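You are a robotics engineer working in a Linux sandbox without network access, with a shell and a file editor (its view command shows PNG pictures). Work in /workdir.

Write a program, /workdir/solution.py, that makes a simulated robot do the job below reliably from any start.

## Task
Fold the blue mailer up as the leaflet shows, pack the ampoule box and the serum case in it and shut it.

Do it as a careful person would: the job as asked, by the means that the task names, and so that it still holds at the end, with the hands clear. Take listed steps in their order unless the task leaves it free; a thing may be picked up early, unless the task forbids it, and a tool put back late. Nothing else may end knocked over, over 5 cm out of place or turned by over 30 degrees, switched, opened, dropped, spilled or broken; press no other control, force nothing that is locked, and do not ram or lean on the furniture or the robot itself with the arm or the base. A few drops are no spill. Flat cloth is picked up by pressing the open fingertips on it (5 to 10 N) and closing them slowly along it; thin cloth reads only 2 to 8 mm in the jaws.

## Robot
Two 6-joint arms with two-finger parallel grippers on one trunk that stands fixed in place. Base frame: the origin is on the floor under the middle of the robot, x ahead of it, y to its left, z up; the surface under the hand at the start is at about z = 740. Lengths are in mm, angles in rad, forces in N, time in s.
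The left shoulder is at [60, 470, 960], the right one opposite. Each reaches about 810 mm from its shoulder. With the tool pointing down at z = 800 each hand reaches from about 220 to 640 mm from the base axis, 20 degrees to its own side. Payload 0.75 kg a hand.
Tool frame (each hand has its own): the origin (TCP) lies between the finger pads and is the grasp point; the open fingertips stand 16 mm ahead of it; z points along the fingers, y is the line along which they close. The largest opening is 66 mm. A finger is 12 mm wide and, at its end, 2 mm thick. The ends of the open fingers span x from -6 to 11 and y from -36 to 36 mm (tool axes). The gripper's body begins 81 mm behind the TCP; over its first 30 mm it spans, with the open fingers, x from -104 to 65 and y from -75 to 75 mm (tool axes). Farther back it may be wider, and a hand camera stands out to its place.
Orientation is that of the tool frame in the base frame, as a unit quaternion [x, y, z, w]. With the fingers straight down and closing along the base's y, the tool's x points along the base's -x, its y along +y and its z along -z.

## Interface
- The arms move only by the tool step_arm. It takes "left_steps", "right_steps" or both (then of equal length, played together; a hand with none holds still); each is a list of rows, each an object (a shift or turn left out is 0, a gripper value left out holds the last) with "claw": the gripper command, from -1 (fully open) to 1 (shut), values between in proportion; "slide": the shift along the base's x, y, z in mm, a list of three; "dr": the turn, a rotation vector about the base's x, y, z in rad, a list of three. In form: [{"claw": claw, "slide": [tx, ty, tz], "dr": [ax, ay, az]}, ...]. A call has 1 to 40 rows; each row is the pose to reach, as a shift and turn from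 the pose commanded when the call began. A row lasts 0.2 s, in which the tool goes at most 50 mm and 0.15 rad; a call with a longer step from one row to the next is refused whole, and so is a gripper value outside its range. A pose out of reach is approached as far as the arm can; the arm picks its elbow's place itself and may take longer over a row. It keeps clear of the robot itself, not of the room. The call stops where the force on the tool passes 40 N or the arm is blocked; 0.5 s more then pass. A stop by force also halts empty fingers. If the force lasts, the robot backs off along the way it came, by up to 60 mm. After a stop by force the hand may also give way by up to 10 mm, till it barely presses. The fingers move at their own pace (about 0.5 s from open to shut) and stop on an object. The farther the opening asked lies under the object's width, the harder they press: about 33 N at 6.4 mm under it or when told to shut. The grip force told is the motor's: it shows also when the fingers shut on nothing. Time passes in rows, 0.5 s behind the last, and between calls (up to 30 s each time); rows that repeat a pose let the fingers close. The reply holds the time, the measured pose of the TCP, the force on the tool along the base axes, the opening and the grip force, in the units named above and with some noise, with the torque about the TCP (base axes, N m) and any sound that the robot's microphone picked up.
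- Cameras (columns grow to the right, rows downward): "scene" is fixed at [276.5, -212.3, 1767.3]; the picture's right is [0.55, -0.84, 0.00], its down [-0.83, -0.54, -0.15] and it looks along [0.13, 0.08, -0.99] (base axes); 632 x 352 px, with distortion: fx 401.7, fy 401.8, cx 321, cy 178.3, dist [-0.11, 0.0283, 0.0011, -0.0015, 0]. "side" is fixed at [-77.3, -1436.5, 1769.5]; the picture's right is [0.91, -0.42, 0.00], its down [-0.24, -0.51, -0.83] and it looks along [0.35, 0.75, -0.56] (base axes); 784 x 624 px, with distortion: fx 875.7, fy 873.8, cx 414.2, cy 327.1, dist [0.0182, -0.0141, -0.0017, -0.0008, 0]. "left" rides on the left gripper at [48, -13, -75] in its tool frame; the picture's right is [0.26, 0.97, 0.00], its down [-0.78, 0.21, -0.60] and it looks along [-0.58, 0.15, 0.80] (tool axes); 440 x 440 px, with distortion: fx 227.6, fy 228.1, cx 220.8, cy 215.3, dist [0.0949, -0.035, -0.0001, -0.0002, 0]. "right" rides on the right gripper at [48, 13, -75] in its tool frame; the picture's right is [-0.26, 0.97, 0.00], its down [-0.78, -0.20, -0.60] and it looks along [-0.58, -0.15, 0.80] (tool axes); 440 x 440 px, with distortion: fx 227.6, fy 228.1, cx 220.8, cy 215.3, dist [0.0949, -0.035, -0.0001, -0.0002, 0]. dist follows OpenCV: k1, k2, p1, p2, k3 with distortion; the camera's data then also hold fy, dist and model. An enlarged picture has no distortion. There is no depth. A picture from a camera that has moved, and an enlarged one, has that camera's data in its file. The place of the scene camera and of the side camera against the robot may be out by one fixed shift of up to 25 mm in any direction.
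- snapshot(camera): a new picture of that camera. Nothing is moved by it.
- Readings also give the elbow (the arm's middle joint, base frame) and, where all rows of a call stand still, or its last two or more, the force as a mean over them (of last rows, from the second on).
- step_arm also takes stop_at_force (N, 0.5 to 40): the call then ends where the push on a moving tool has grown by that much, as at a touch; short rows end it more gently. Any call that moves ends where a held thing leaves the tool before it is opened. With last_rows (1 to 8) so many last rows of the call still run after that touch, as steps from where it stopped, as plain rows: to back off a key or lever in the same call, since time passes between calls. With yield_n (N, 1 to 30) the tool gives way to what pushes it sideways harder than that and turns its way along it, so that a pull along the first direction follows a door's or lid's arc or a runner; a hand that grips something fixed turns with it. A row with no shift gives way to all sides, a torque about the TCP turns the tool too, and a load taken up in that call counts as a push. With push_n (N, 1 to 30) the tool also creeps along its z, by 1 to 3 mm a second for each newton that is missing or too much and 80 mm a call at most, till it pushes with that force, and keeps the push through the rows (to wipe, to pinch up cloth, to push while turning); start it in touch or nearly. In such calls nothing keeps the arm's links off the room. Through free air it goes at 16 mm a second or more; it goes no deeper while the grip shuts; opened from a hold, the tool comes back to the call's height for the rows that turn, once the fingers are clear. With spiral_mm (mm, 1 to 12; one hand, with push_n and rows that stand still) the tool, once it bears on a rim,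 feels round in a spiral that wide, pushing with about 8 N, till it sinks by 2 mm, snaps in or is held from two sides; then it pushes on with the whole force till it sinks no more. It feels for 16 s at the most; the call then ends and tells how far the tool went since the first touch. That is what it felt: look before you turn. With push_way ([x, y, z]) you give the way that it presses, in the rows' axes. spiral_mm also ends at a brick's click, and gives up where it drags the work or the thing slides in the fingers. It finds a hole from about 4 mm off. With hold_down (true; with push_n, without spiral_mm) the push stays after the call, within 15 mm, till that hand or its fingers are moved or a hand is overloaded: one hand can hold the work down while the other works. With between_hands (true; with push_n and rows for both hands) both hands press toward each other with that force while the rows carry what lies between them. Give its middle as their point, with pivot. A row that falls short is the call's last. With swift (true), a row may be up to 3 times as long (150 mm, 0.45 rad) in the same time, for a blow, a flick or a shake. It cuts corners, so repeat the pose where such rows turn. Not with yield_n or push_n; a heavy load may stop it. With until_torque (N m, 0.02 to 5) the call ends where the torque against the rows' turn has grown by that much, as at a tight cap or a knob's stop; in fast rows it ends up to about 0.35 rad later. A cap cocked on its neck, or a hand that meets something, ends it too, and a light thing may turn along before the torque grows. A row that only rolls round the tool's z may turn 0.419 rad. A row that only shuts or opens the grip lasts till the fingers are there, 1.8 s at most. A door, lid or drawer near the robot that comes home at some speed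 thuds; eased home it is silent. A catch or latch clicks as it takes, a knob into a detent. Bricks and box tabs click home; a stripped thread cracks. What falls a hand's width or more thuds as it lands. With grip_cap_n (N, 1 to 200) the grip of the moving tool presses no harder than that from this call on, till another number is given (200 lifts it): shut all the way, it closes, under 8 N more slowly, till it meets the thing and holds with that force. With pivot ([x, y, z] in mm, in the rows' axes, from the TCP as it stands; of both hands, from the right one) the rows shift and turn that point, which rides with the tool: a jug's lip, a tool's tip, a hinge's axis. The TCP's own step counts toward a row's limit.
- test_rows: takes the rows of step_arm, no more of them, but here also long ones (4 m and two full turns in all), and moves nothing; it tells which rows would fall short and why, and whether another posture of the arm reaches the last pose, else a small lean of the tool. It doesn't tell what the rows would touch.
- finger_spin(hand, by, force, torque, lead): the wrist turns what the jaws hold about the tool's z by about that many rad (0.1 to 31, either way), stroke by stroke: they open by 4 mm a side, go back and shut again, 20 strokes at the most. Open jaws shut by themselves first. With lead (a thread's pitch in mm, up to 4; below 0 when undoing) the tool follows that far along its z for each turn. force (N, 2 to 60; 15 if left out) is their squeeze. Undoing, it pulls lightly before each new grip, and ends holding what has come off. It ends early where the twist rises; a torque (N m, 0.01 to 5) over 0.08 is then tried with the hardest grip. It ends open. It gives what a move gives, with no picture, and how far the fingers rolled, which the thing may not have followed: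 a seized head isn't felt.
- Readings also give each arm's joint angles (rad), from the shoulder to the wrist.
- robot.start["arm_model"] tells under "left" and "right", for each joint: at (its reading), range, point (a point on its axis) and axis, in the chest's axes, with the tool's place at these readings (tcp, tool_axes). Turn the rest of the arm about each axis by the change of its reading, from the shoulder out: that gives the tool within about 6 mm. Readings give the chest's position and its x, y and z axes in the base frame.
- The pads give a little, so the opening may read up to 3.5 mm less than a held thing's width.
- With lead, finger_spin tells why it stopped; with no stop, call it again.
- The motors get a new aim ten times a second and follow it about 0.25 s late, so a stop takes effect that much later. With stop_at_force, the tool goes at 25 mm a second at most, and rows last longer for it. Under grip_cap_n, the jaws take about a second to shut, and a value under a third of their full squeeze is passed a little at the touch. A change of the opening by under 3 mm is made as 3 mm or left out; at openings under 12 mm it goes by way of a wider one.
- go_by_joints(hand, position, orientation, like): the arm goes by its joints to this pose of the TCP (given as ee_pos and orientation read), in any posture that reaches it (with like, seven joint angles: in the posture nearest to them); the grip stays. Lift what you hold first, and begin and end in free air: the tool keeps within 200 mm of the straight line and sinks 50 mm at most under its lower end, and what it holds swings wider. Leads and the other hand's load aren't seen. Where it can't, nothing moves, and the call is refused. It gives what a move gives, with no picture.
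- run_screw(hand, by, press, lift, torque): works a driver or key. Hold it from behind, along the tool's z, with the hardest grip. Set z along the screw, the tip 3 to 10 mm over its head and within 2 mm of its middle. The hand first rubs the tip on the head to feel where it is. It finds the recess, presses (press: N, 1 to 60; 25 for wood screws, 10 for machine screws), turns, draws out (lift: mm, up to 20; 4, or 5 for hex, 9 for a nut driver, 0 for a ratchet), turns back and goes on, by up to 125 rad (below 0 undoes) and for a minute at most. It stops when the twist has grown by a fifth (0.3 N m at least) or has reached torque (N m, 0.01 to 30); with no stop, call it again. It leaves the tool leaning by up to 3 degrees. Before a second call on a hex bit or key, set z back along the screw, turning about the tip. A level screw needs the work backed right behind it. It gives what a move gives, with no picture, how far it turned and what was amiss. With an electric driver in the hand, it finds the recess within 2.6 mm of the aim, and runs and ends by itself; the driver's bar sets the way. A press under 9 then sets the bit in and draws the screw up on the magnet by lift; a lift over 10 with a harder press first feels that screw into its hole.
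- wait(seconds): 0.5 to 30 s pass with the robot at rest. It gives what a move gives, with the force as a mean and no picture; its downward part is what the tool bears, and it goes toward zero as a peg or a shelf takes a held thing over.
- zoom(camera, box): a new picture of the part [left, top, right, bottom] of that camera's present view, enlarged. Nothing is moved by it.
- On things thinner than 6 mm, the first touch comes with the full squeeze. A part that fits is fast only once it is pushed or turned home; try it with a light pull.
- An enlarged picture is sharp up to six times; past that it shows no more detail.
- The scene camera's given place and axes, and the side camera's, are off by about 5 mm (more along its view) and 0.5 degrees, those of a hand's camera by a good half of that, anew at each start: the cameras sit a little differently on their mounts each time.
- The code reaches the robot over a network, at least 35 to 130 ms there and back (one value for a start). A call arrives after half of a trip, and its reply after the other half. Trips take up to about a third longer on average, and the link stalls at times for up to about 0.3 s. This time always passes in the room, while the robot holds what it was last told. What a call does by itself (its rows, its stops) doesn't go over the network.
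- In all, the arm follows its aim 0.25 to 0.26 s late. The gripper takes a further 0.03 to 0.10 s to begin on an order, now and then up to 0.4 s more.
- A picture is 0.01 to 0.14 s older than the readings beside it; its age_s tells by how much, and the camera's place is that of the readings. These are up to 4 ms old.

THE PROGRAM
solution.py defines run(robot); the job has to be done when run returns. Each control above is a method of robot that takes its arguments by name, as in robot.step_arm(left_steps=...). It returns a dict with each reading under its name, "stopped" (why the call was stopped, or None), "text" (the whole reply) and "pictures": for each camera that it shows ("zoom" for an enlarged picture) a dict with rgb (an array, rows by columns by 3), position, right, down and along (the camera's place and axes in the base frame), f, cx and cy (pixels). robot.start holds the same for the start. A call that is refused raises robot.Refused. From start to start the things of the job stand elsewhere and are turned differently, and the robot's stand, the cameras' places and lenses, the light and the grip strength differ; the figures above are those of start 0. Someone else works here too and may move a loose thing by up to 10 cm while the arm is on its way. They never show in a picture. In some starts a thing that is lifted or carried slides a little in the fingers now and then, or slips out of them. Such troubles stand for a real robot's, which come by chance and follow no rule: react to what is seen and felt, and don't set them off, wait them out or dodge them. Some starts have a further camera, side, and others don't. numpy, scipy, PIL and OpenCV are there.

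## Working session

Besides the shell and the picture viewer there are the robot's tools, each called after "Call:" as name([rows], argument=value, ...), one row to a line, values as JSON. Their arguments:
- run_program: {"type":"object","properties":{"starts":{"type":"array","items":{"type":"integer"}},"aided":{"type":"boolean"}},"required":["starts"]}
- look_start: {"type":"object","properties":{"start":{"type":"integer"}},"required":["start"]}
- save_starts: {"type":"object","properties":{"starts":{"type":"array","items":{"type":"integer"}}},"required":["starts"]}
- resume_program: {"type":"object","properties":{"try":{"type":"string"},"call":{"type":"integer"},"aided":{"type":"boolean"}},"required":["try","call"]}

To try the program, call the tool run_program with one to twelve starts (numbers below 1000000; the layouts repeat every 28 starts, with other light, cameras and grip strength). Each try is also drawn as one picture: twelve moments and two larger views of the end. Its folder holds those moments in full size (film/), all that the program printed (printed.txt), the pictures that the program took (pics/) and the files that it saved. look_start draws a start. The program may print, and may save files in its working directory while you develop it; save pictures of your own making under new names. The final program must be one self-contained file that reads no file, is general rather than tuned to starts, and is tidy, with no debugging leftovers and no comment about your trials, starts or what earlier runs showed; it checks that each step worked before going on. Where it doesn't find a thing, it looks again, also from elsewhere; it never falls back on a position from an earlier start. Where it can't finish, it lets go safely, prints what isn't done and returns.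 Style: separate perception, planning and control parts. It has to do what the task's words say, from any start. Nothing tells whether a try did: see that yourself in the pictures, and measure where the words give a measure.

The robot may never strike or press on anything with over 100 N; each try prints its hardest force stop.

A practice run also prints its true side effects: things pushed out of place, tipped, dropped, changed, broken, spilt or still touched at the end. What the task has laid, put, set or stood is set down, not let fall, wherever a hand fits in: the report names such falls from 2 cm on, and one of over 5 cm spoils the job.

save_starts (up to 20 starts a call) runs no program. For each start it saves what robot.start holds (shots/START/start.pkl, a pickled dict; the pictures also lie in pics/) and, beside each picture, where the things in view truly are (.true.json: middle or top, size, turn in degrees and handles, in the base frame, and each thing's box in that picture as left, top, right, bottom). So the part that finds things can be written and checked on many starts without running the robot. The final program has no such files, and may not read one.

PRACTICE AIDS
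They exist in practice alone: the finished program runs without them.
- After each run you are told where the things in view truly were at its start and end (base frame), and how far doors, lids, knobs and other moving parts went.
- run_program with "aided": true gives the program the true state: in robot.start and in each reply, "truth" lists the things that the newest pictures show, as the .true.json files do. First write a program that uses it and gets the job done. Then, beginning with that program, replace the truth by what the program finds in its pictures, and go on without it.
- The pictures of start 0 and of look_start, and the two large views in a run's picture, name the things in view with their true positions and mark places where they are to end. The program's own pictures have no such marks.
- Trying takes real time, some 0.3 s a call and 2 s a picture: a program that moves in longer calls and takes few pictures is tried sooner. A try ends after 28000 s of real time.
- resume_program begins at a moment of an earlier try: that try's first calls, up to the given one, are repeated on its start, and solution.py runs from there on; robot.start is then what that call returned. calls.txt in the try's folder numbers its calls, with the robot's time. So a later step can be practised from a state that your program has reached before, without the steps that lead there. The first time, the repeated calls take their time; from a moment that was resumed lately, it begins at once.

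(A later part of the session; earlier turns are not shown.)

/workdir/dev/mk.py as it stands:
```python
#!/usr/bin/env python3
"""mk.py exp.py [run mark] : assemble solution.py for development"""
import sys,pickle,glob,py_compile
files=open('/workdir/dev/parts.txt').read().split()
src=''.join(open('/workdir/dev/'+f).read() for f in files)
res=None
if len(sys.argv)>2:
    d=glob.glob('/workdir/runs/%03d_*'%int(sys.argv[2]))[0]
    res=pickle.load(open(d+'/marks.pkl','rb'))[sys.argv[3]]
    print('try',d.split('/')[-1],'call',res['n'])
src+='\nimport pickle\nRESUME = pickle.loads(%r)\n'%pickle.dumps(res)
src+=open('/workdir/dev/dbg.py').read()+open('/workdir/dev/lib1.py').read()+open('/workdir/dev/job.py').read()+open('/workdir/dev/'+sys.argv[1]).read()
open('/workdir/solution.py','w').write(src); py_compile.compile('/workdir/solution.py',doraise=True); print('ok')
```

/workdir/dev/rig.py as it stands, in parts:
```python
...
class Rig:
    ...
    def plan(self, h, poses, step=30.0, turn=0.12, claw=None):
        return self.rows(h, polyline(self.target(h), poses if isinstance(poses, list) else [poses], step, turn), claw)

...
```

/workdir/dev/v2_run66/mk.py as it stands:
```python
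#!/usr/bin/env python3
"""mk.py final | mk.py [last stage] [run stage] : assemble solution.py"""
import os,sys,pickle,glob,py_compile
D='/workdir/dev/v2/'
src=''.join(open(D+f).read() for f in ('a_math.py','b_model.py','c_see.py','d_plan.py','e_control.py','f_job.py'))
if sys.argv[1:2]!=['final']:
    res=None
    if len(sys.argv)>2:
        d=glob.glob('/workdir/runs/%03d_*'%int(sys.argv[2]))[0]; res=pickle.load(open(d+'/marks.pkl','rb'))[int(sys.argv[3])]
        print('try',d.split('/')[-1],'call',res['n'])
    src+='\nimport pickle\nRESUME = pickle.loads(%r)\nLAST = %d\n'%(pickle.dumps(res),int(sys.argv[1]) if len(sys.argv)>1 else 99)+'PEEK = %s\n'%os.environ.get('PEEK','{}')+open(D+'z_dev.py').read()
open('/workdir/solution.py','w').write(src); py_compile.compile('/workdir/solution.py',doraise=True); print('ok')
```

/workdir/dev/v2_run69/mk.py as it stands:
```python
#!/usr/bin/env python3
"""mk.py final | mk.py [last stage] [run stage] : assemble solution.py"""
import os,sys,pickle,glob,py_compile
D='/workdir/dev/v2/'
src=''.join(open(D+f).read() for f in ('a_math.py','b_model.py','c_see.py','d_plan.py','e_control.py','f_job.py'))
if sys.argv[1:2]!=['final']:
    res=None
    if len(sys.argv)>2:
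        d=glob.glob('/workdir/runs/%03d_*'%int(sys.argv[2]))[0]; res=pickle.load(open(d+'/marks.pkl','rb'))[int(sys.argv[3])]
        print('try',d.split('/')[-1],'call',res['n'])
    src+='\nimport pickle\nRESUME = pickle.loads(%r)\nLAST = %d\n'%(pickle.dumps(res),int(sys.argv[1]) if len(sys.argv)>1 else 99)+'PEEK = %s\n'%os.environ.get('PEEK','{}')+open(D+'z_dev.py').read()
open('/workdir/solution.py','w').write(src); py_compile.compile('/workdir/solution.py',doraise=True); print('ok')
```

```bash
cd /workdir/dev/v2; cat e_control.py; cat x_latch.py; cat mk.py; cat lg.sh
```

```text
# ====================================================================== control

class Setback(Exception):
    """Something went wrong that a new attempt may put right."""


class Rig:
    """Both arms and the cameras. Poses and joint angles are true ones: the errors that the pictures have shown are allowed for.

    aim holds the joint readings wanted, and cmd the pose commanded, which leads the aim by the joints' sag and friction."""
    FRICTION = np.array([2.5, 18.0, 9.0, 4.0, 4.0, 4.0]) / 1000
    SAG = np.array([0.0, -22.0, -3.0, 0.0, 0.0, 0.0]) / 1000
    STIFFNESS = np.array([130.0, 250.0, 300.0, 50.0, 80.0, 10.0])

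    def __init__(self, robot, sight):
        self.robot, self.sight, self.now = robot, sight, robot.start
        self.cmd = {h: self.read_pose(h) for h in HANDS}
        self.aim = {h: self.read_joints(h) for h in HANDS}
        self.bias = {h: self.SAG.copy() for h in HANDS}
        self.way = {h: np.zeros(6) for h in HANDS}
        self.cap = {h: 200 for h in HANDS}
        self.load = {h: None for h in HANDS}
        self.clicks = 0
        self.scene = self.snapshot('scene')

    def read_pose(self, hand):
        return frame(Rot.from_quat(self.now[hand + '_orientation']).as_matrix(), self.now[hand + '_ee_pos'])

    def read_joints(self, hand):
        return np.delete(np.array(self.now[hand + '_joint angles']), 2)

    def opening(self, hand):
        return self.now[hand + '_opening']

    def pose(self, hand):
        return self.sight.tool(hand, self.read_joints(hand))

    def joints(self, hand):
        return self.sight.joints(hand, self.aim[hand])

    def target(self, hand):
        return self.sight.tool(hand, self.aim[hand])

    def posture(self, hand, T):
        return posture(hand, shifted(T, -self.sight.errors[hand][12:]))

    def room(self, hand):
        other = OTHER[hand]
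        return Room(hand, self.sight.mailer, hull(self.pose(other), self.opening(other)), self.load[hand])

    def rows(self, hand, path, opening=None):
        """For each posture: the readings aimed at, the way in which each joint drags, the pose to command and the opening."""
        out, last, way = [], self.aim[hand], self.way[hand]
        for q, width in zip(self.sight.readings(hand, path), np.broadcast_to(opening, len(path))):
            way, last = np.clip(way + (q - last) / 0.002, -1, 1), q
            out.append((q, way, ARMS[hand].forward(q + self.bias[hand] + way * self.FRICTION), width))
        return out

    def stroke_rows(self, hand, stroke):
        poses = polyline(self.target(hand), stroke.poses, stroke.pace) if stroke.pace else stroke.poses
        path = np.array([self.posture(hand, T) for T in poses])
        if stroke.push is not None:
            path += [ARMS[hand].torques(q, force) / self.STIFFNESS for q, force in zip(path, np.broadcast_to(stroke.push, (len(path), 3)))]
        rows = self.rows(hand, path, stroke.opening)
        return rows + rows[-1:] * stroke.dwell

    def step(self, hand, T, opening):
        row = {'slide': (T[:3, 3] - self.cmd[hand][:3, 3]).tolist(), 'dr': rotvec(T[:3, :3] @ self.cmd[hand][:3, :3].T).tolist()}
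        return row if opening is None else {**row, 'claw': float(np.clip(1 - opening / 33, -1, 1))}

    def play(self, rows, cap=200):
        """Plays rows of equal number for one hand or both, in as many calls as that takes."""
        rows = {hand: list(part) for hand, part in rows.items()}
        while any(rows.values()):
            last, steps, taken = dict(self.cmd), {hand: [] for hand in rows}, 0
            for together in zip(*rows.values()):
                parts = max(len(line(last[hand], row[2], 49.0, 0.148)) for hand, row in zip(rows, together))
                if taken and any(len(part) + parts > 40 for part in steps.values()):
                    break
                for hand, (_, _, T, opening) in zip(rows, together):
                    steps[hand] += [self.step(hand, blend(last[hand], T, (k + 1) / parts), opening) for k in range(parts)]
                    last[hand] = T
                taken += 1
            options = {'grip_cap_n': cap} if any(self.cap[hand] != cap for hand in rows) else {}
            self.now = self.robot.step_arm(**{hand + '_steps': part for hand, part in steps.items()}, **options)
            self.clicks += sum(line.count('click') for line in self.now['text'].splitlines() if line.startswith('heard'))
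            for hand, part in rows.items():
                self.aim[hand], self.way[hand], self.cmd[hand], _ = part[taken - 1]
                self.cap[hand] = cap
            if self.now['stopped'] or 'out of reach' in self.now['text']:
                taken = self.after_stop(rows, taken)
            rows = {hand: part[taken:] for hand, part in rows.items()}

    def after_stop(self, rows, taken):
        """The number of rows done, where the stop was only for a flap that got away from the fingers."""
        for hand in rows:
            self.aim[hand], self.cmd[hand] = self.read_joints(hand), self.read_pose(hand)
        reason = self.now['stopped'] or 'a pose is out of reach'
        if 'left the tool' not in reason or any(self.load[hand] is not None for hand in rows):
            raise Setback(reason)
        return max(1, int(np.argmin([np.linalg.norm(row[0] - self.aim[hand]) for row in rows[hand][:taken]])))

    def settle(self, hand, gain):
        """In free air, takes what is left of the joints' error into their bias."""
        self.bias[hand] = np.clip(self.bias[hand] + gain * (self.aim[hand] - self.read_joints(hand)), -0.06, 0.06)

    def perform(self, hand, strokes):
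        for stroke in strokes:
            self.play({hand: self.stroke_rows(hand, stroke)}, stroke.cap)
            if stroke.settle:
                self.settle(hand, 0.7)

    def swing(self, hand, path, opening=None):
        self.play({hand: self.rows(hand, path, opening)})
        self.settle(hand, 0.4)

    def travel(self, hand, T, opening=None):
        """Goes to a pose by a free way."""
        if gap(self.target(hand), T) @ np.array([1, 100]) > 1:
            self.swing(hand, self.room(hand).route(self.joints(hand), self.posture(hand, T), max(self.opening(hand), opening or 0)), opening)

    def approach(self, hand, plan):
        """Makes sure that a plan is within reach, and goes to its start."""
        for stroke in plan:
            for T in stroke.poses:
                self.posture(hand, T)
        self.travel(hand, plan[0].poses[0], plan[0].opening)

    def anchor(self, hand):
        """Goes to the rest pose by the joints, after which the commanded pose is known exactly."""
        q = self.sight.readings(hand, self.posture(hand, rest_pose(hand)))
        T = ARMS[hand].forward(q)
        self.now = self.robot.go_by_joints(hand=hand, position=T[:3, 3].tolist(), orientation=Rot.from_matrix(T[:3, :3]).as_quat().tolist(),
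                                           like=np.insert(q, 2, 0.0).tolist())
        self.cmd[hand], self.aim[hand] = T, q

    def wait(self, seconds):
        self.now = self.robot.wait(seconds=seconds)

    def snapshot(self, name):
        return Camera(self.robot.snapshot(camera=name)['pictures'][name])

    def view(self, name):
        return View(name, self.snapshot(name), self.sight.grey[name], self.read_joints(name) if name in HANDS else None)

    def overview(self, pts, margin=25):
        """The scene camera's picture, enlarged round the points."""
        pts = np.vstack([pts + corner * 2 * margin for corner in Block.CORNERS])
        box = self.scene.box_round(pts, self.scene.T @ nudge(self.sight.mount['scene']))
        return View('scene', Camera(self.robot.zoom(camera='scene', box=box)['pictures']['zoom']), self.sight.grey['scene'])

def state(job, hand, tag):
    rig = job.rig; FRESH.clear()
    for cam in (OTHER[hand], 'side', hand, 'scene'):
        if all(hand + ' ' + k in FRESH for k in ('outer', 'top', 'inner')): break
        with contextlib.suppress(Exception): rig.robot.snapshot(camera=cam)
    a = [FRESH.get(hand + ' ' + k, {}).get('now', np.nan) for k in ('outer', 'top', 'inner', 'front ear', 'back ear')]
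    c = np.radians(np.cumsum(a[:3])); M = job.sight.mailer.T
    print('   %-10s' % tag, a, 'tab X %.1f Z %.1f' % (93.2 + np.cos(c) @ [61.2, 6.7, 63.7], 1.5 + np.sin(c) @ [61.2, 6.7, 63.7]), 'tcp', apply(inv(M), rig.pose(hand)[:3, 3]), 'F', M[:3, :3].T @ rig.now[hand + '_wrist_force'], 'op', rig.opening(hand), rig.now[hand + '_finger_force'])
VARIANTS = [(200, (8, 14, 22)), (12, (6, 12, 18, 22)), (6, (4, 8, 12, 16)), (20, (8, 14, 22))]
def _roll(self, hand):
    rig, bench = self.rig, self.bench(hand)
    if not VARIANTS: raise KeyboardInterrupt
    cap, forces = VARIANTS.pop(0); print('variant', cap); rig.clicks = self.seatings = 0
    plan = plan_roll_side(bench); plan[-1].cap = cap; plan[-1].dwell = 4
    rig.approach(hand, plan); rig.perform(hand, plan[1:]); state(self, hand, 'squeezed')
    for f in forces:
        rig.perform(hand, [Stroke(astride(bench, 21 - f / 5, tilt=-2), push=-UP * f, dwell=2, cap=cap)]); state(self, hand, 'press %d' % f)
    rig.perform(hand, [Stroke(astride(bench, 18, tilt=-2), push=-UP * 3, dwell=2, cap=cap)]); state(self, hand, 'eased')
    plan = plan_unhand_side(bench, 30); rig.perform(hand, plan[:1]); state(self, hand, 'opened'); rig.perform(hand, plan[1:]); state(self, hand, 'off')
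    self.expect(hand, {'outer': 48, 'top': 60, 'inner': 50})
Job.roll = _roll
#!/usr/bin/env python3
"""mk.py final | mk.py [last stage] [run:start:stage ...] : assemble solution.py"""
import os,sys,pickle,glob,py_compile,re
D='/workdir/dev/v2/'
src=''.join(open(D+f).read() for f in ('a_math.py','b_model.py','c_see.py','d_plan.py','e_control.py','f_job.py'))
if sys.argv[1:2]!=['final']:
    res={}
    for a in sys.argv[2:]:
        r,s,k=a.split(':'); d=glob.glob('/workdir/runs/%03d_start%s'%(int(r),s))[0]; m=pickle.load(open(d+'/marks.pkl','rb'))[int(k)]
        t=int(re.search(r'^== %s .*, t (\d+)'%k,open(d+'/log.txt').read(),re.M).group(1)); res[t]=m
        print('try',d.split('/')[-1],'call',m['n'],'t',t)
    src+='\nimport pickle\nRESUMES = pickle.loads(%r)\nLAST = %d\n'%(pickle.dumps(res),int(sys.argv[1]) if len(sys.argv)>1 else 99)+'PEEK = %s\n'%os.environ.get('PEEK','{}')+open(D+'z_dev.py').read()
    if os.environ.get('EXTRA'): src+=open(D+os.environ['EXTRA']).read()
open('/workdir/solution.py','w').write(src); py_compile.compile('/workdir/solution.py',doraise=True); print('ok')
#!/bin/bash
# lg.sh run start first_stage [last_stage]
f=$(ls -d /workdir/runs/0*$1_start$2)/log.txt; a=$3; b=$(( ${4:-$3} + 1 ))
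sed "s/np.float64//g" $f | awk -v a=$a -v b=$b '/^== /{s=$2} s>=a && s<b' | cut -c1-${W:-200}
```

```bash
cd /workdir/dev/v2; W=190 ./lg.sh 73 41 7 8 | head -120
```

```text
== 7 folding the right wall (call 354, t 776)
 357 > left holds floor end
 364 look r v2 sh 0.90 0.85~0.7 at 380 -55 -87 err -2.9 2.1 0.6 RO=-1/? RI=21/20
 364 > right raise_side 
 376 look r v3 sh 0.92 0.86~0.7 at 381 -56 -87 err -1.9 1.3 0.7 RO=50/49 RI=21/23
 379 > right holds floor middle
 386 look l v2 sh 0.91 0.94~0.7 0.91~0.4 at 379 -55 -87 err -1.7 0.4 0.7 front=56/55 back=50/49
 386 > left cinch 
 398 look r v2 sh 0.88 0.94~0.4 0.81~0.3 0.76~0.7 0.86~0.9 at 379 -54 -87 err -2.9 1.5 0.6 front=88/87 back=83/84 RW=13/12 RO=40/? RI=23/22
 398 > right bend_wing ((-23.05678374127233),)
 408 look r v2 sh 0.86 0.95~0.5 0.80~0.3 0.73~0.7 0.91~0.9 at 379 -53 -87 err -3.1 1.9 0.6 front=88/87 back=83/84 RW=-2/-2 RO=40/? RI=23/22
 408 > left trims from opening 26.4
 412 look r v2 sh 0.82 0.86~0.9 0.80~0.3 0.73~0.5 0.81~1.2 at 379 -53 -87 err -2.5 1.7 0.7 front=89/87 back=87/88 RW=4/-2 RO=38/? RI=24/22
 412 > right bend_wing ((-14.350007108595433),)
 426 look r v4 sh 0.90 0.95~0.5 0.87~0.2 0.81~0.3 0.88~0.6 at 380 -52 -87 err -3.0 1.9 0.7 front=88/88 back=87/89 RW=-1/-2 RO=37/? RI=25/22
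 426 > right rolls
 426 > right roll_side 
   STOPPED call 433 stopped in row 3 (right hand): the force on the tool passed its limit at 47 N (the readings are from after the [-1.3, 0.2, 3.1] [-2.2, -1.2, 0.7] ['act', 'g', 'roll', 'pe
   call 433 heard: click, click
 433 WITHDRAW stopped in row 3 (right hand): the force on the tool passed its limit at 47 N (the reading
 443 look r v2 sh 0.92 at 387 -59 -92 err -1.5 1.6 0.4
 444 > right holds floor middle
 452 look l v2 sh 0.90 0.94~1.1 0.96~0.3 at 388 -60 -91 err -2.3 0.8 0.5 front=88/88 back=88/89
 452 > left cinch 
   STOPPED call 458 stopped in row 3 (left hand): the force on the tool passed its limit at 42 N (the readings are from after the  [6.3, -7.2, -0.7] [-0.2, -0.3, 4.9] ['cinch', 'g', 'work', 
 458 WITHDRAW stopped in row 3 (left hand): the force on the tool passed its limit at 42 N (the readings
 469 look r v2 sh 0.90 at 391 -63 -94 err -2.6 2.4 0.5
 470 > left holds outer wall
 474 > right holds wall top
 485 look r v2 sh 0.92 at 389 -61 -91 err -2.0 1.4 0.2
 486 > right holds floor middle
 494 look l v2 sh 0.92 0.96~1.0 0.95~0.3 at 390 -60 -91 err -2.0 1.0 0.5 front=89/88 back=90/90
 494 > left cinch 
   STOPPED call 500 stopped in row 2 (left hand): the force on the tool passed its limit at 40 N (the readings are from after the  [2.4, -3.2, 1.3] [-0.4, 0.6, 4.5] ['cinch', 'g', 'work', 'p
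 500 WITHDRAW stopped in row 2 (left hand): the force on the tool passed its limit at 40 N (the readings
 511 look r v2 sh 0.90 at 390 -59 -91 err -1.9 2.4 0.2
 512 > left holds outer wall
 516 > right holds wall top
 527 look r v2 sh 0.92 at 390 -61 -91 err -2.3 2.2 0.1
 528 > left holds outer wall
 532 > right holds wall top
 543 look r v2 sh 0.90 at 388 -56 -90 err -2.2 2.0 0.8
 544 > right holds floor middle
 552 look l v2 sh 0.91 0.95~1.0 0.96~0.3 at 388 -57 -90 err -2.4 1.2 1.0 front=88/88 back=90/90
 552 > left cinch 
   STOPPED call 558 stopped in row 5 (left hand): the force on the tool passed its limit at 40 N (the readings are from after the  [0.8, -0.3, 2.2] [0.3, -0.7, 5.5] ['cinch', 'g', 'work', 'p
 558 WITHDRAW stopped in row 5 (left hand): the force on the tool passed its limit at 40 N (the readings
 569 look r v2 sh 0.91 at 393 -62 -93 err -1.6 1.5 0.2
 570 > left holds outer wall
 574 > right holds wall top
 585 look r v2 sh 0.91 at 387 -60 -92 err -2.3 1.6 0.4
 586 > right holds floor middle
 594 look l v2 sh 0.92 0.94~1.0 0.97~0.3 at 387 -60 -91 err -1.5 0.5 0.6 front=89/89 back=90/90
 594 > left cinch 
   STOPPED call 600 stopped in row 2 (left hand): the force on the tool passed its limit at 42 N (the readings are from after the  [1.2, -0.6, 0.4] [-0.5, -0.5, 4.6] ['cinch', 'g', 'work', '
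 600 WITHDRAW stopped in row 2 (left hand): the force on the tool passed its limit at 42 N (the readings
 611 look r v2 sh 0.87 at 389 -61 -92 err -2.1 2.0 0.7
 612 > right holds floor middle
 620 look l v2 sh 0.93 0.94~1.0 0.96~0.3 at 390 -61 -92 err -2.4 0.9 0.9 front=88/88 back=91/91
 620 > left cinch 
   STOPPED call 626 stopped in row 2 (left hand): the force on the tool passed its limit at 40 N (the readings are from after the  [-1.2, -0.7, 1.5] [0.0, 1.5, 2.0] ['cinch', 'g', 'work', 'p
 626 WITHDRAW stopped in row 2 (left hand): the force on the tool passed its limit at 40 N (the readings
 637 look r v2 sh 0.87 at 389 -59 -92 err -2.8 2.5 0.8
 638 > right holds floor middle
 646 look l v2 sh 0.93 0.96~1.0 0.96~0.3 at 390 -61 -92 err -1.8 1.3 1.0 front=88/88 back=91/91
 646 > left cinch 
 658 look r v2 sh 0.94 0.98~0.4 0.88~0.4 0.94~0.4 0.92~0.6 at 397 -66 -96 err -2.7 2.0 0.5 front=93/91 back=89/91 RW=-1/-2 RO=89/? RI=180/?
 661 > left holds outer wall
 665 > right holds wall top
 676 look r v2 sh 0.92 at 386 -60 -92 err -2.3 1.8 -0.1
 677 > right holds floor middle
 685 look l v2 sh 0.93 0.95~1.0 0.97~0.3 at 386 -60 -92 err -1.7 0.9 0.1 front=91/91 back=89/90
 685 > left cinch 
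   STOPPED call 690 stopped in row 6 (left hand): the force on the tool passed its limit at 53 N (the readings are from after the  [-3.8, 2.1, 2.0] [-0.8, 0.1, 4.4] ['cinch', 'g', 'work', 'p
 690 WITHDRAW stopped in row 6 (left hand): the force on the tool passed its limit at 53 N (the readings
 701 look r v2 sh 0.92 at 387 -59 -92 err -1.8 2.5 -0.0
 702 > right holds floor middle
 710 look l v2 sh 0.94 0.94~1.0 0.97~0.3 at 389 -58 -92 err -1.9 1.2 0.3 front=91/91 back=90/90
 710 > left cinch 
   STOPPED call 715 stopped in row 6 (left hand): the force on the tool passed its limit at 44 N (the readings are from after the  [-1.3, 2.0, 2.1] [-2.0, -0.5, 6.4] ['cinch', 'g', 'work', '
 715 WITHDRAW stopped in row 6 (left hand): the force on the tool passed its limit at 44 N (the readings
 726 look r v2 sh 0.91 at 389 -58 -92 err -2.6 2.2 -0.0
 727 > right holds floor middle
 735 look l v2 sh 0.82 0.77~1.0 0.97~0.3 at 390 -57 -92 err -1.5 0.5 0.2 front=91/91 back=91/91
 735 > left cinch 
   STOPPED call 741 stopped in row 2 (left hand): the force on the tool passed its limit at 45 N (the readings are from after the  [6.4, -5.5, 4.8] [1.7, 2.3, 5.7] ['cinch', 'g', 'work', 'pe
 741 WITHDRAW stopped in row 2 (left hand): the force on the tool passed its limit at 45 N (the readings
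 752 look r v2 sh 0.91 at 393 -60 -94 err -1.8 1.5 0.5
 753 > left holds outer wall
 757 > right holds wall top
 768 look r v2 sh 0.92 at 389 -55 -90 err -2.4 1.9 0.8
 769 > right holds floor middle
 777 look l v2 sh 0.92 0.97~1.0 0.94~0.3 at 388 -56 -90 err -2.6 1.2 1.1 front=88/88 back=91/90
 777 > left cinch 
   STOPPED call 783 stopped in row 8 (left hand): the force on the tool passed its limit at 40 N (the readings are from after the  [-1.9, 1.4, 2.3] [-1.7, 0.8, 5.1] ['cinch', 'g', 'work', 'p
 783 WITHDRAW stopped in row 8 (left hand): the force on the tool passed its limit at 40 N (the readings
 794 look r v2 sh 0.90 at 395 -59 -93 err -1.5 1.6 0.7
 795 > left holds outer wall
 799 > right holds wall top
 810 look r v2 sh 0.91 at 391 -58 -91 err -2.0 1.7 0.9
 811 > left holds outer wall
 815 > right holds wall top
 826 look r v2 sh 0.91 at 384 -59 -91 err -1.9 2.1 0.5
 827 > right holds floor middle
 835 look l v2 sh 0.91 0.92~0.9 0.97~0.2 at 385 -59 -90 err -1.7 1.5 0.7 front=89/89 back=90/90
 835 > left cinch 
   STOPPED call 841 stopped in row 2 (left hand): the force on the tool passed its limit at 43 N (the readings are from after the  [0.7, -2.1, 1.9] [-0.8, 0.6, 4.1] ['cinch', 'g', 'work', 'p
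 841 WITHDRAW stopped in row 2 (left hand): the force on the tool passed its limit at 43 N (the readings
 852 look r v2 sh 0.91 at 387 -59 -91 err -2.3 2.1 0.1
 853 > right holds floor middle
 861 look l v2 sh 0.92 0.95~1.0 0.96~0.3 at 388 -58 -91 err -2.5 1.6 0.5 front=88/88 back=92/91
 861 > left cinch 
 877 look r v4 sh 0.94 0.98~0.5 0.86~0.2 0.96~0.3 0.96~0.6 at 395 -62 -93 err -2.3 2.9 -0.1 front=92/91 back=90/91 RW=-1/-2 RO=89/? RI=180/179
 877 > right seat (0,)
 885 look r v2 sh 0.92 0.96~0.9 0.90~0.4 0.87~0.4 0.92~1.3 at 394 -63 -93 err -2.6 2.1 0.7 front=93/91 back=89/91 RW=-1/-2 RO=89/? RI=180/179
== 8 folding the left wall (call 886, t 2083)
 889 > left holds outer wall
   STOPPED call 892 stopped in row 7 (left hand): the force on the tool passed its limit at 40 N (the readings are from after the  [-2.6, 3.8, 1.9] [-1.3, 0.3, -1.4] ['square', 'g', 'press',
 892 WITHDRAW stopped in row 7 (left hand): the force on the tool passed its limit at 40 N (the readings
 900 look r v2 sh 0.91 at 390 -62 -94 err -2.0 2.2 0.1
```

```bash
cd /workdir/dev/v2; cat /workdir/runs/074*/log.txt | cut -c1-200 | tail -40; sed -n 1,60p b_model.py
```

```text
== 8 folding the left wall (call 485, t 0)
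 488 > right holds wall top
 495 look l v2 sh 0.90 0.83~0.6 at 379 -55 -91 err 3.1 -0.9 0.2 LO=-1/? LI=14/12 *RO=99/90
 495 > left raise_side 
 505 look l v2 sh 0.89 0.91~0.5 at 379 -56 -91 err 3.1 -2.4 0.1 LO=46/47 LI=46/45 *RFE=54/90 *RO=99/90
 508 look l v2 sh 0.91 0.92~0.6 0.90~0.3 0.91~0.6 0.91~0.9 at 378 -55 -91 err 2.3 -0.6 -0.0 front=88/88 back=87/87 LW=0/0 LO=46/? LI=47/45 *RFE=54/90 *RO=96/90
variant 200
   squeezed   [90.3, 71.0, 109.1, 89.9, 89.9] tab X 87.0 Z 1.1 tcp [-88.9  -5.2  42.1] F [ 0.8 -1.  -0.5] op 8.7 33.0
   press 8    [90.0, 69.8, 110.3, 89.6, 89.6] tab X 87.0 Z 1.3 tcp [-90.   -5.3  41.4] F [8.8 4.7 9. ] op 8.4 32.6
   press 14   [90.2, 69.8, 110.3, 89.7, 89.7] tab X 87.0 Z 1.3 tcp [-90.3  -5.   41.4] F [-7.2 -5.6 24.1] op 8.1 32.7
   press 22   [90.0, 76.5, 103.8, 89.6, 89.6] tab X 87.0 Z 0.6 tcp [-89.4  -5.   41.1] F [-5.8 -3.5 29.9] op 8.4 33.0
   eased      [90.3, 76.2, 104.1, 89.8, 89.8] tab X 87.0 Z 0.6 tcp [-89.2  -5.1  41.8] F [-12.5 -10.    0.2] op 8.4 32.3
   opened     [89.7, 76.3, 102.9, 89.5, 89.5] tab X 85.8 Z 0.6 tcp [-92.7  -7.   36.9] F [10.7  6.9 -3.3] op 30.2 0.1
   off        [89.7, 76.7, nan, 89.5, nan] tab X nan Z nan tcp [-220.5  -25.6  131.4] F [ 7.4  5.5 -2.4] op 30.2 0.1
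 531 look l v2 sh 0.92 0.93~0.4 0.86~0.3 0.96~0.4 0.93~0.5 at 379 -56 -92 err 2.1 0.3 0.3 front=87/88 back=87/87 *LFE=82/90 LW=0/0 LO=89/90 LI=180/? *RFE=55/90
 531 > left seat (0,)
   call 535 heard: click, click
 539 look l v2 sh 0.93 0.93~0.6 0.90~0.3 0.94~0.4 0.86~0.9 at 379 -56 -92 err 3.1 0.3 0.4 front=89/89 back=89/89 *LFE=82/90 LW=-1/0 LO=89/90 LI=180/? *RFE=55/90 *RO=95/90
The mailer is folded, packed and shut.
 539 WITHDRAW it did not come out right
end call 544 t 1214 cpu 18

TABLE_Z = 740.0
BOARD = 3.0
BLUE, CUT, CLEAR = 0, 1, 2


def cross2(a, b):
    return a[..., 0] * b[..., 1] - a[..., 1] * b[..., 0]


class Panel:
    """One stiff panel of the blank, in the flat blank's frame: X to the right, Y towards the lid, Z up."""

    def __init__(self, parent, hinge, outward, outline, holes=()):
        self.parent, self.outward = parent, np.array([*outward, 0.0])
        self.hinge = np.array([*hinge, BOARD / 2])
        self.axis = np.cross(self.outward, UP)
        rings = [np.array(ring, float) for ring in (outline, *holes)]
        self.outline = np.column_stack([rings[0], np.full(len(outline), BOARD / 2)])
        self.low, self.high = np.append(rings[0].min(0), 0), np.append(rings[0].max(0), BOARD)
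        self.starts = np.vstack(rings)
        self.spans = np.vstack([np.roll(ring, -1, 0) - ring for ring in rings])
        self.sides = np.full(len(self.starts), CUT)
        self.corner = self.low[:2] - 2
        self.mask = np.zeros((np.ptp(rings[0], axis=0)[::-1] * 4 + 16).astype(int), np.uint8)
        for k, ring in enumerate(rings):
            cv2.fillPoly(self.mask, [np.round(((ring - self.corner) * 4 - 0.5) * 16).astype(np.int32)], int(k == 0), shift=4)
        self.away = cv2.distanceTransform(1 - self.mask, cv2.DIST_L2, 5) / 4
        points, tangents = [], []
        for start, span in zip(self.starts, self.spans):
            n = int(np.linalg.norm(span) / 4)
            for t, z in itertools.product((np.arange(n) + 0.5) / max(n, 1), (0.0, BOARD)):
                points.append([*(start + t * span), z])
                tangents.append([*unit(span), 0.0])
        self.points, self.tangents = np.array(points), np.array(tangents)

    def join(self, child):
        """Marks the sides along the child's crease: they show blue, not cut board."""
        off = [np.abs((ends - child.hinge[:2]) @ child.outward[:2]) for ends in (self.starts, self.starts + self.spans)]
        self.sides[np.maximum(*off) < 2.2] = BLUE

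    def cell(self, pts):
        at = (pts[:, :2] - self.corner) * 4
        return at, np.clip(at, 0, np.array(self.mask.shape[::-1]) - 1).astype(int)

    def distance(self, pts):
        at, i = self.cell(pts)
        aside = self.away[i[:, 1], i[:, 0]] + np.maximum(np.linalg.norm(at - i, axis=1) - 1.5, 0) / 4
        return np.hypot(aside, np.maximum(np.abs(pts[:, 2] - BOARD / 2) - BOARD / 2, 0))

    def meet(self, eye, rays):
        """The rays that may meet the panel: their numbers, the multiple of their length at which they do, and what they meet."""
        rays = np.where(np.abs(rays) < 1e-9, 1e-9, rays)
        a, b = (self.low - eye) / rays, (self.high - eye) / rays
        enter, leave = np.minimum(a, b), np.maximum(a, b)
        which = np.flatnonzero(np.maximum(enter.max(1), 0) < leave.min(1))
        rays, enter, leave = rays[which], enter[which, 2], leave[which, 2]
        _, i = self.cell(eye + rays * enter[:, None])
        on_face = (self.mask[i[:, 1], i[:, 0]] > 0) & (enter > 0)
        offset, turn = self.starts - eye[:2], cross2(rays[:, None], self.spans) + 1e-12
```

```bash
cd /workdir/dev/v2; python3 - <<'E'
s=open('x_latch.py').read()
s=s.replace("VARIANTS = [(200, (8, 14, 22)), (12, (6, 12, 18, 22)), (6, (4, 8, 12, 16)), (20, (8, 14, 22))]","VARIANTS = [(10, (0, 5, 9, 13, 17)), (6, (0, 4, 8, 12, 16)), (20, (8, 14, 22))]")
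s=s.replace("plan[-1].cap = cap; plan[-1].dwell = 4","pass")
open('x_latch.py','w').write(s)
E
EXTRA=x_latch.py ./mk.py 8 73:39:8
```

```text
try 073_start39 call 484 t 1076
ok
```

Call:
resume_program(try="073_start39", call=485, aided=true)

```text
start 39: the program ran to its end; ended at 1490 s after 147 calls; force stops 0; side effects: none; picture: runs/075_start39/film.png
truly, at the start (base frame, mm): blue mailer middle [295.0, -108.0, 741.0], turned -109.0 degrees; ampoule box middle [254.0, 234.0, 749.0], turned 105.0 degrees; blue mailer inside top [299.0, -109.0, 743.0], turned -109.0 degrees; serum case middle [324.0, -427.0, 749.0], turned 139.0 degrees; blue mailer left front ear middle [251.0, 31.0, 741.0], turned to -0.0 degrees (shut 90.0, open 0.0); blue mailer left outer wall middle [337.0, 9.0, 741.0], turned to -0.0 degrees (shut 90.0, open 0.0); blue mailer left wall top middle [348.0, 41.0, 741.0], turned to 0.0 degrees (shut 90.0, open 0.0); blue mailer left inner wall middle [359.0, 72.0, 741.0], turned to 0.0 degrees (shut 90.0, open 0.0); blue mailer front wall middle [211.0, -78.0, 741.0], turned to 0.0 degrees (shut 90.0, open 0.0); blue mailer left back ear middle [417.0, -28.0, 741.0], turned to 0.0 degrees (shut 90.0, open 0.0); blue mailer back wall middle [380.0, -138.0, 741.0], turned to -0.0 degrees (shut 90.0, open 0.0); blue mailer right front ear middle [174.0, -188.0, 741.0], turned to -0.0 degrees (shut 90.0, open 0.0); blue mailer left lid wing middle [498.0, -69.0, 741.0], turned to 0.0 degrees (shut 90.0, open 0.0); blue mailer right outer wall middle [254.0, -225.0, 741.0], turned to -0.0 degrees (shut 90.0, open 0.0); blue mailer lid middle [463.0, -167.0, 741.0], turned to -0.0 degrees (shut 90.0, open 0.0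); blue mailer right back ear middle [340.0, -247.0, 741.0], turned to 0.0 degrees (shut 90.0, open 0.0)
truly, at the end (base frame, mm): blue mailer middle [388.0, -213.0, 741.0], turned -88.0 degrees; ampoule box middle [551.0, 244.0, 749.0], turned 45.0 degrees; blue mailer inside top [392.0, -213.0, 743.0], turned -88.0 degrees; serum case middle [324.0, -427.0, 749.0], turned 139.0 degrees; blue mailer right lid wing middle [454.0, -315.0, 861.0], turned to -2.3 degrees (shut 90.0, open 0.0); blue mailer right wall top middle [392.0, -303.0, 802.0], turned to 93.6 degrees (shut 90.0, open 0.0); blue mailer tuck flap middle [450.0, -211.0, 944.0], turned to 0.1 degrees (shut 90.0, open 0.0); scrap tray middle [310.0, 460.0, 755.0], turned -90.0 degrees; blue mailer right front ear middle [358.0, -304.0, 772.0], turned to 89.5 degrees (shut 90.0, open 0.0); blue mailer right outer wall middle [392.0, -306.0, 772.0], turned to 89.6 degrees (shut 90.0, open 0.0); blue mailer right inner wall middle [391.0, -299.0, 772.0], turned to 85.7 degrees (shut 90.0, open 0.0); blue mailer right back ear middle [425.0, -302.0, 771.0], turned to 89.5 degrees (shut 90.0, open 0.0); blue mailer lid middle [449.0, -211.0, 860.0], turned to 0.2 degrees (shut 90.0, open 0.0); element middle [260.0, 605.0, 762.0], turned -90.0 degrees; blue mailer front wall middle [328.0, -215.0, 772.0], turned to 88.0 degrees (shut 90.0, open 0.0); clogged element middle [410.0, 610.0, 762.0], turned -90.0 degrees
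truly, parts that move: blue mailer left front ear turns from 90 (shut) to 0 (open) degrees: -0 at the start, -0 to 112.9 on the way, 75.9 at the end; blue mailer left outer wall turns from 90 (shut) to 0 (open) degrees: -0 at the start, -0.1 to 1.8 on the way, 0.1 at the end; blue mailer left wall top turns from 90 (shut) to 0 (open) degrees: 0 at the start, 0 to 8.8 on the way, 8.4 at the end; blue mailer left inner wall turns from 90 (shut) to 0 (open) degrees: 0 at the start, 0 to 7.8 on the way, 7.7 at the end; blue mailer front wall turns from 90 (shut) to 0 (open) degrees: 0 at the start, 0 to 88.2 on the way, 88 at the end; blue mailer left back ear turns from 90 (shut) to 0 (open) degrees: 0 at the start, 0 to 110.2 on the way, 75.9 at the end; blue mailer back wall turns from 90 (shut) to 0 (open) degrees: -0 at the start, -0 to 89.2 on the way, 89.2 at the end; blue mailer right front ear turns from 90 (shut) to 0 (open) degrees: -0 at the start, -0 to 89.5 on the way, 89.5 at the end
Not done: folding the left wall.
 626 WITHDRAW it did not come out right
   call 629 right hand out of reach, approached as far as the arm can: row 13 (row 13: joint 5 at its end (1 is at the shoulder); short by 11.0 mm and 0.035 rad)
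end call 631 t 1490 cpu 66
```

```bash
cd /workdir/dev/v2; cut -c1-220 /workdir/runs/075*/log.txt | head -30; cat z_dev.py | sed -n 95,154p
```

```text
== 8 folding the left wall (call 485, t 0)
 488 > right holds wall top
 495 look l v2 sh 0.91 0.90~0.5 at 379 -55 -91 err 2.7 -1.7 0.1 LO=-1/-0 LI=15/12 *RFE=-36/90 *RO=99/90
 495 > left raise_side 
 509 look l v2 sh 0.91 0.88~0.5 at 400 -208 -85 err 2.6 -0.7 -0.2 LO=-1/0 LI=19/16 *RFE=48/90 *RBE=79/90 *RO=98/90
 512 > left holds outer wall
 516 > right holds wall top
 527 look r v2 sh 0.93 at 377 -66 -91 err 2.2 -1.5 -0.2 *RFE=102/90 *RBE=76/90 *RO=98/90
 527 > right holds wall top
 534 look l v2 sh 0.92 0.90~0.6 at 377 -66 -91 err 2.4 -1.0 0.0 LO=-1/-0 LI=18/16 *RFE=102/90 *RO=99/90
 534 > left raise_side 
 548 look l v2 sh 0.90 0.86~0.6 at 395 -213 -87 err 2.8 -1.4 0.6 LO=-1/0 LI=18/16 *RFE=102/90 *RBE=79/90 *RO=99/90
 551 > left holds outer wall
 555 > right holds wall top
 566 look r v2 sh 0.92 at 377 -67 -92 err 2.4 -1.9 0.5 *RFE=102/90 *RBE=78/90 *RO=100/90
 566 > right holds wall top
 573 look l v2 sh 0.91 0.91~0.6 at 378 -67 -91 err 2.6 -1.6 0.7 LO=-1/-0 LI=17/16 *RFE=102/90 *RO=98/90
 573 > left raise_side 
 587 look l v2 sh 0.91 0.86~0.6 at 393 -213 -87 err 2.1 -1.5 0.7 LO=-1/0 LI=18/16 *RFE=102/90 *RBE=79/90 *RO=99/90
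 590 > left holds outer wall
 594 > right holds wall top
 605 look r v2 sh 0.92 at 375 -64 -92 err 2.2 -2.0 0.3 *RFE=102/90 *RBE=79/90 *RO=100/90
 605 > right holds wall top
 612 look l v2 sh 0.91 0.91~0.4 at 375 -64 -91 err 2.2 -1.5 0.5 LO=-1/-0 LI=18/16 *RFE=102/90 *RO=99/90
 612 > left raise_side 
 626 look l v2 sh 0.88 0.83~0.5 at 391 -214 -88 err 2.8 -1.2 0.4 LO=-1/0 LI=18/16 *RFE=102/90 *RBE=79/90 *RO=99/90
Stopped while folding the left wall: it did not come out right.
Not done: folding the left wall.
 626 WITHDRAW it did not come out right
   call 629 right hand out of reach, approached as far as the arm can: row 13 (row 13: joint 5 at its end (1 is at the shoulder); short by 11.0 mm and 0.035 rad)
            except (Failed, Setback, Unreachable): raise
            except Exception: traceback.print_exc(file=sys.stdout); raise
        return name, g
    return [wrapped(i, n, f) for i, (n, f) in enumerate(_stages(job)) if first <= i <= LAST]
Job.stages = stages
FILM = []
def film(rgb, tag):
    im = cv2.resize(np.ascontiguousarray(rgb[:, :, ::-1]), (int(300 * rgb.shape[1] / rgb.shape[0]), 300), interpolation=cv2.INTER_AREA)
    x = max(0, (im.shape[1] - 380) // 2); im = np.ascontiguousarray(im[:, x:x + 380]); im = np.pad(im, ((0, 0), (0, 380 - im.shape[1]), (0, 0)))
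    cv2.putText(im, tag, (5, 20), 0, 0.6, (0, 255, 255), 2); FILM.append(im); ims = FILM[-16:]; ims = ims + [0 * im] * (-len(ims) % 4)
    cv2.imwrite('sheet.png', np.vstack([np.hstack(ims[i:i + 4]) for i in range(0, len(ims), 4)]))
def peek(rig, hand, tag, cam='side', w=130):
    M = rig.sight.mailer.T; FRESH.clear()
    try: c = rig.snapshot(cam)
    except Exception: cam = 'scene'; c = rig.snapshot(cam)
    p = rig.pose(hand)[:3, 3]; z = rig.robot.zoom(camera=cam, box=c.box_round(np.array([p + c.T[:3, 0] * w * a * 1.25 + c.T[:3, 1] * w * b for a in (-1, 1) for b in (-1, 1)]), c.T))
    film(z['pictures']['zoom']['rgb'], tag); t = FRESH.get('blue mailer')
    print('   peek', tag, 'tcp', apply(inv(M), p), 'off', M[:3, :3].T @ (p - rig.target(hand)[:3, 3]), 'F', M[:3, :3].T @ rig.now[hand + '_wrist_force'], 'op', rig.opening(hand), t and (t['centre'], t['yaw'], t['tilt']),
          ' '.join('%s=%d' % (short(n), t['now']) for n, t in sorted(FRESH.items()) if 'now' in t and any(k in n for k in PEEK['parts'])))
_perform = Rig.perform
STROKES = open('strokes.txt', 'w')
def perform(self, hand, strokes):
    who = [f.name for f in traceback.extract_stack()[-5:-1] if f.name not in ('g', '<lambda>')][-2:]
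    for i, s in enumerate(strokes):
        if not hasattr(s, 'peek'):
            try: _perform(self, hand, [s])
            finally:
                M = self.sight.mailer.T; p = self.pose(hand)[:3, 3]
                print(SPY.n, hand[0], '/'.join(who), i, 'tcp', apply(inv(M), p), 'off', M[:3, :3].T @ (p - self.target(hand)[:3, 3]), 'F', M[:3, :3].T @ self.now[hand + '_wrist_force'], 'op', self.opening(hand),
                      'other %.0f' % np.linalg.norm(self.now[OTHER[hand] + '_wrist_force']), file=STROKES); STROKES.flush()
            continue
        rows = self.stroke_rows(hand, s)
        for k in range(0, len(rows), PEEK['every']):
            try: self.play({hand: rows[k:k + PEEK['every']]}, s.cap)
            finally: peek(self, hand, '%s %d' % (s.peek, k), PEEK.get('cam', 'side'), PEEK.get('w', 130))
        if s.settle: self.settle(hand, 0.7)
Rig.perform = perform
def peeking(name, which):
    f = globals()[name]
    def g(*a):
        plan = f(*a); flat = plan if isinstance(plan, list) else sum(plan, [])
        for i in which: flat[i].peek = i
        return plan
    g.__name__ = name; globals()[name] = g
for _n, _w in PEEK.get('plans', {}).items(): peeking(_n, _w)
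if PEEK.get('once'):
    def _att(self, count):
        self.trouble = 'once'; yield from range(min(count, PEEK['once'])); raise Failed('once')
    Job.attempts = _att
_run = run
def run(robot):
    global SPY, RESUME
    RESUME = RESUMES[min(RESUMES, key=lambda t: abs(t - robot.start['time']))] if robot.start['time'] > 5 else None
    SPY = Spy(robot); f = open('log.txt', 'w'); old = sys.stdout; sys.stdout = f
    try: _run(SPY)
    except KeyboardInterrupt: print('OUT OF TIME')
    except Exception: traceback.print_exc(file=f)
    finally:
        print('end call', SPY.n, 't %.0f cpu %.0f' % (SPY.t, time.process_time())); sys.stdout = old; f.close(); pickle.dump(LOOKS, open('looks.pkl', 'wb'))
        print(''.join(open('log.txt').readlines()[-4:])[-300:])
```

```bash
cd /workdir/dev/v2; for s in 28 29 30 31 32 33 34 35 38 39 40 41; do echo -n "$s: "; W=90 ./lg.sh 73 $s 7 8 | grep -E "^==|heard|> (left|right) (seat|rolls)|STOPPED" | sed -E 's/.*(== [0-9]+).*/[\1]/; s/.*heard: (.*)/<\1>/; s/.*seat.*/S/; s/.*rolls.*/R/; s/.*STOPPED.*/X/' | tr '\n' ' ' | cut -c1-200; echo; done; grep -E "roll [0-9]" /workdir/runs/073_start28/strokes.txt | sed 's/np.float64//g' | cut -c1-170; sed -n 283,340p d_plan.py
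```

```text
28: [== 7] R <click, click> S [== 8] R <click, click> S 

29: [== 7] R <click, click> S [== 8] R <click, click> S 

30: [== 7] R <click, click> S [== 8] R <click, click> S 

31: [== 7] R <click, click> S [== 8] R <click, click> S 

32: [== 7] R <click, click> S [== 8] R <click, click> S 

33: [== 7] R <click, click> S [== 8] R <click, click> S 

34: [== 7] R X <click, click> X X X X S [== 8] R <click, click> S 

35: [== 7] R <click, click> S [== 8] R <click, click> S 

38: [== 7] R <click, click> S [== 8] R <click, click> S 

39: [== 7] R S <click, click> [== 8] R R R R R R R R R R R R R R R R R R X R R 

40: [== 7] R <click, click> S [== 8] R S <click, click> 

41: [== 7] R X <click, click> X X X X X X X X X X S [== 8] X R S S S 

396 r act/roll 0 tcp [89.5 -5.2 39.2] off [-5.4  5.5 12.8] F [-4.4  4.2  8.6] op 8.4 other 20
397 r act/roll 1 tcp [91.5 -5.2 38.6] off [-8.2  9.2 20.1] F [-5.4  4.4 14.4] op 8.4 other 21
398 r act/roll 2 tcp [90.6 -4.6 35.9] off [-14.6  14.9  27.5] F [-1.   0.5 35.7] op 9.0 other 20
399 r act/roll 3 tcp [90.7 -6.  38.1] off [-2.9  2.   5.2] F [ 6.8 -5.9 -5.2] op 8.7 other 22
400 r act/roll 0 tcp [88.1 -3.8 44.4] off [-2.9  2.5  3.4] F [ 2.  -1.6 -2.5] op 29.6 other 20
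401 r act/roll 1 tcp [219.8 -26.8 129.9] off [-1.7 -0.5  0. ] F [-4.2  6.3 -2.6] op 29.6 other 20
449 l act/roll 0 tcp [-89.7  -6.2  39.2] off [ 6.2  4.2 15.8] F [9.6 5.6 8.4] op 8.4 other 23
450 l act/roll 1 tcp [-90.6  -6.   38.6] off [11.   7.7 25.5] F [ 9.7  5.  12.2] op 8.4 other 23
451 l act/roll 2 tcp [-91.   -5.5  36.8] off [17.5 12.7 36.7] F [ 8.1  3.4 30.1] op 8.7 other 21
452 l act/roll 3 tcp [-90.7  -6.3  41.7] off [3.3 1.5 9.9] F [-7.6 -4.7 -2.4] op 8.7 other 25
453 l act/roll 0 tcp [-91.4  -5.1  38.7] off [-0.4  1.2 -2.3] F [-10.4  -4.6   2.1] op 29.6 other 23
454 l act/roll 1 tcp [-220.6  -27.6  130.2] off [ 0.9 -1.3  0.3] F [ 6.6  4.6 -2.6] op 29.6 other 21
    marks, turns = [0, 15, 80, 145], [pointing(180, 55, 90), pointing(180, 55, 90, 15), pointing(180, 45, 0), pointing(180, 45, 0, -5)]

    def at(angle):
        k = max(1, np.searchsorted(marks, angle))
        R = blend(frame(turns[k - 1]), frame(turns[k]), (angle - marks[k - 1]) / (marks[k] - marks[k - 1]))[:3, :3]
        return bench.pose(R, bench.on('lid', [100, 192, -1], {'back': angle, 'lid': min(8, angle)}) + UP * max(0, 5 - 2 * angle), 33)

    def wedge(X, Z):
        return bench.pose(turns[0], [X, 192, Z], 33)

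    first, last, aside = bench.angle('back') - 12, 0.58 * top - 26, bench.vec([90, 0, 30])
    if first < 8:
        first, plan = 1, [Stroke(wedge(165, 60), OPEN), Stroke(wedge(148, 11), pace=15, settle=True), Stroke([wedge(140, 4), wedge(100, 4)], pace=5)]
    else:
        plan = [Stroke(shifted(at(first), aside), OPEN), Stroke(at(first), pace=15)]
    angles = [angle for angle in (1, 2, 3, 4, 6, 8, 10, 12, *np.arange(15, top, 4), top) if angle >= first]
    return plan + [Stroke([at(angle) for angle in (*angles, *np.arange(top - 6, last, -6))] + [at(last)], pace=30), Stroke(shifted(at(last), aside), pace=30)]


def plan_front(bench):
    """Folds the front wall, with one finger behind it."""
    def at(tip):
        return bench.pose(pointing(90, 9, -90), tip, -33)

    def behind(angle, radius, off):
        return bench.on('front', [80, -59 - radius, 1.5 - off], {'front': angle})

    low, over = np.arange(10, 60, 5), np.arange(110, 141, 5)
    return [Stroke(at([80, -135, 90]), OPEN), Stroke([at([80, -130, 30]), at([80, -128, 10])], pace=15, settle=True), Stroke(at([80, -123, 1]), pace=5),
            Stroke([at(behind(a, 62, 0) - UP * 9) for a in low], push=[bench.vec(EY) * np.interp(a, [35, 60], [3, 1]) for a in low]),
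            Stroke([at(behind(a, 48, 2.5)) for a in (75, 90, 105)], pace=8),
            Stroke([at(behind(a, 48, 2.5)) for a in over], push=[bench.vec(behind(a, 48, -1) - behind(a, 48, 2)) for a in over]),
            Stroke([at(behind(a, 48, 2.5)) for a in range(130, 59, -10)] + [at([80, -95, 45]), at([80, -95, 120])], pace=15)]


def plan_ear(bench, wall):
    """Pokes an ear in from the side and on against its wall, with shut fingers."""
    way, azimuths = (1, [175, 175, 175, 168]) if wall == 'back' else (-1, [190, 181, 184, 195])

    def at(angle):
        point = [89.8 + np.interp(angle, [100, 150], [38, 32]), way * (59 + np.interp(angle, [-25, 0, 100], [46, 40, 30])), -2]
        R = pointing(np.interp(angle, [-25, 0, 90, 150], azimuths), np.interp(angle, [-12, 60, 130], [52, 57, 59]), 180)
        return bench.pose(R, bench.on(wall + ' ear', point, {wall + ' ear': angle}))

    path = [at(angle) for angle in (min(-25, bench.angle(wall + ' ear') - 20), -10, *np.linspace(5, 152, 14))]
    return [Stroke(shifted(path[0], bench.vec([50, 0, 25])), SHUT), Stroke(path[0], pace=20, settle=True), Stroke(path, pace=30),
            Stroke(path[:7:-1] + [shifted(path[8], -path[8][:3, 2] * 80)], pace=30)]


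def ear_edge(bench, wall, angle, ear=100):
    """The point of an ear's top edge on which a cinching finger lies."""
    return bench.on(wall + ' ear', [134.8, 108.9 if wall == 'back' else -108.9, 1.5], {wall: angle, wall + ' ear': ear})


def across(bench, rear, fore):
    """The pose and the opening with which the fingers lie on two such points."""
    opening, y = min(OPEN, np.linalg.norm(rear - fore) - 5), unit(rear - fore)
    R = axes(np.cross(y, np.cross(pointing(180, 70.5, 0)[:, 2], y)), -y)
```

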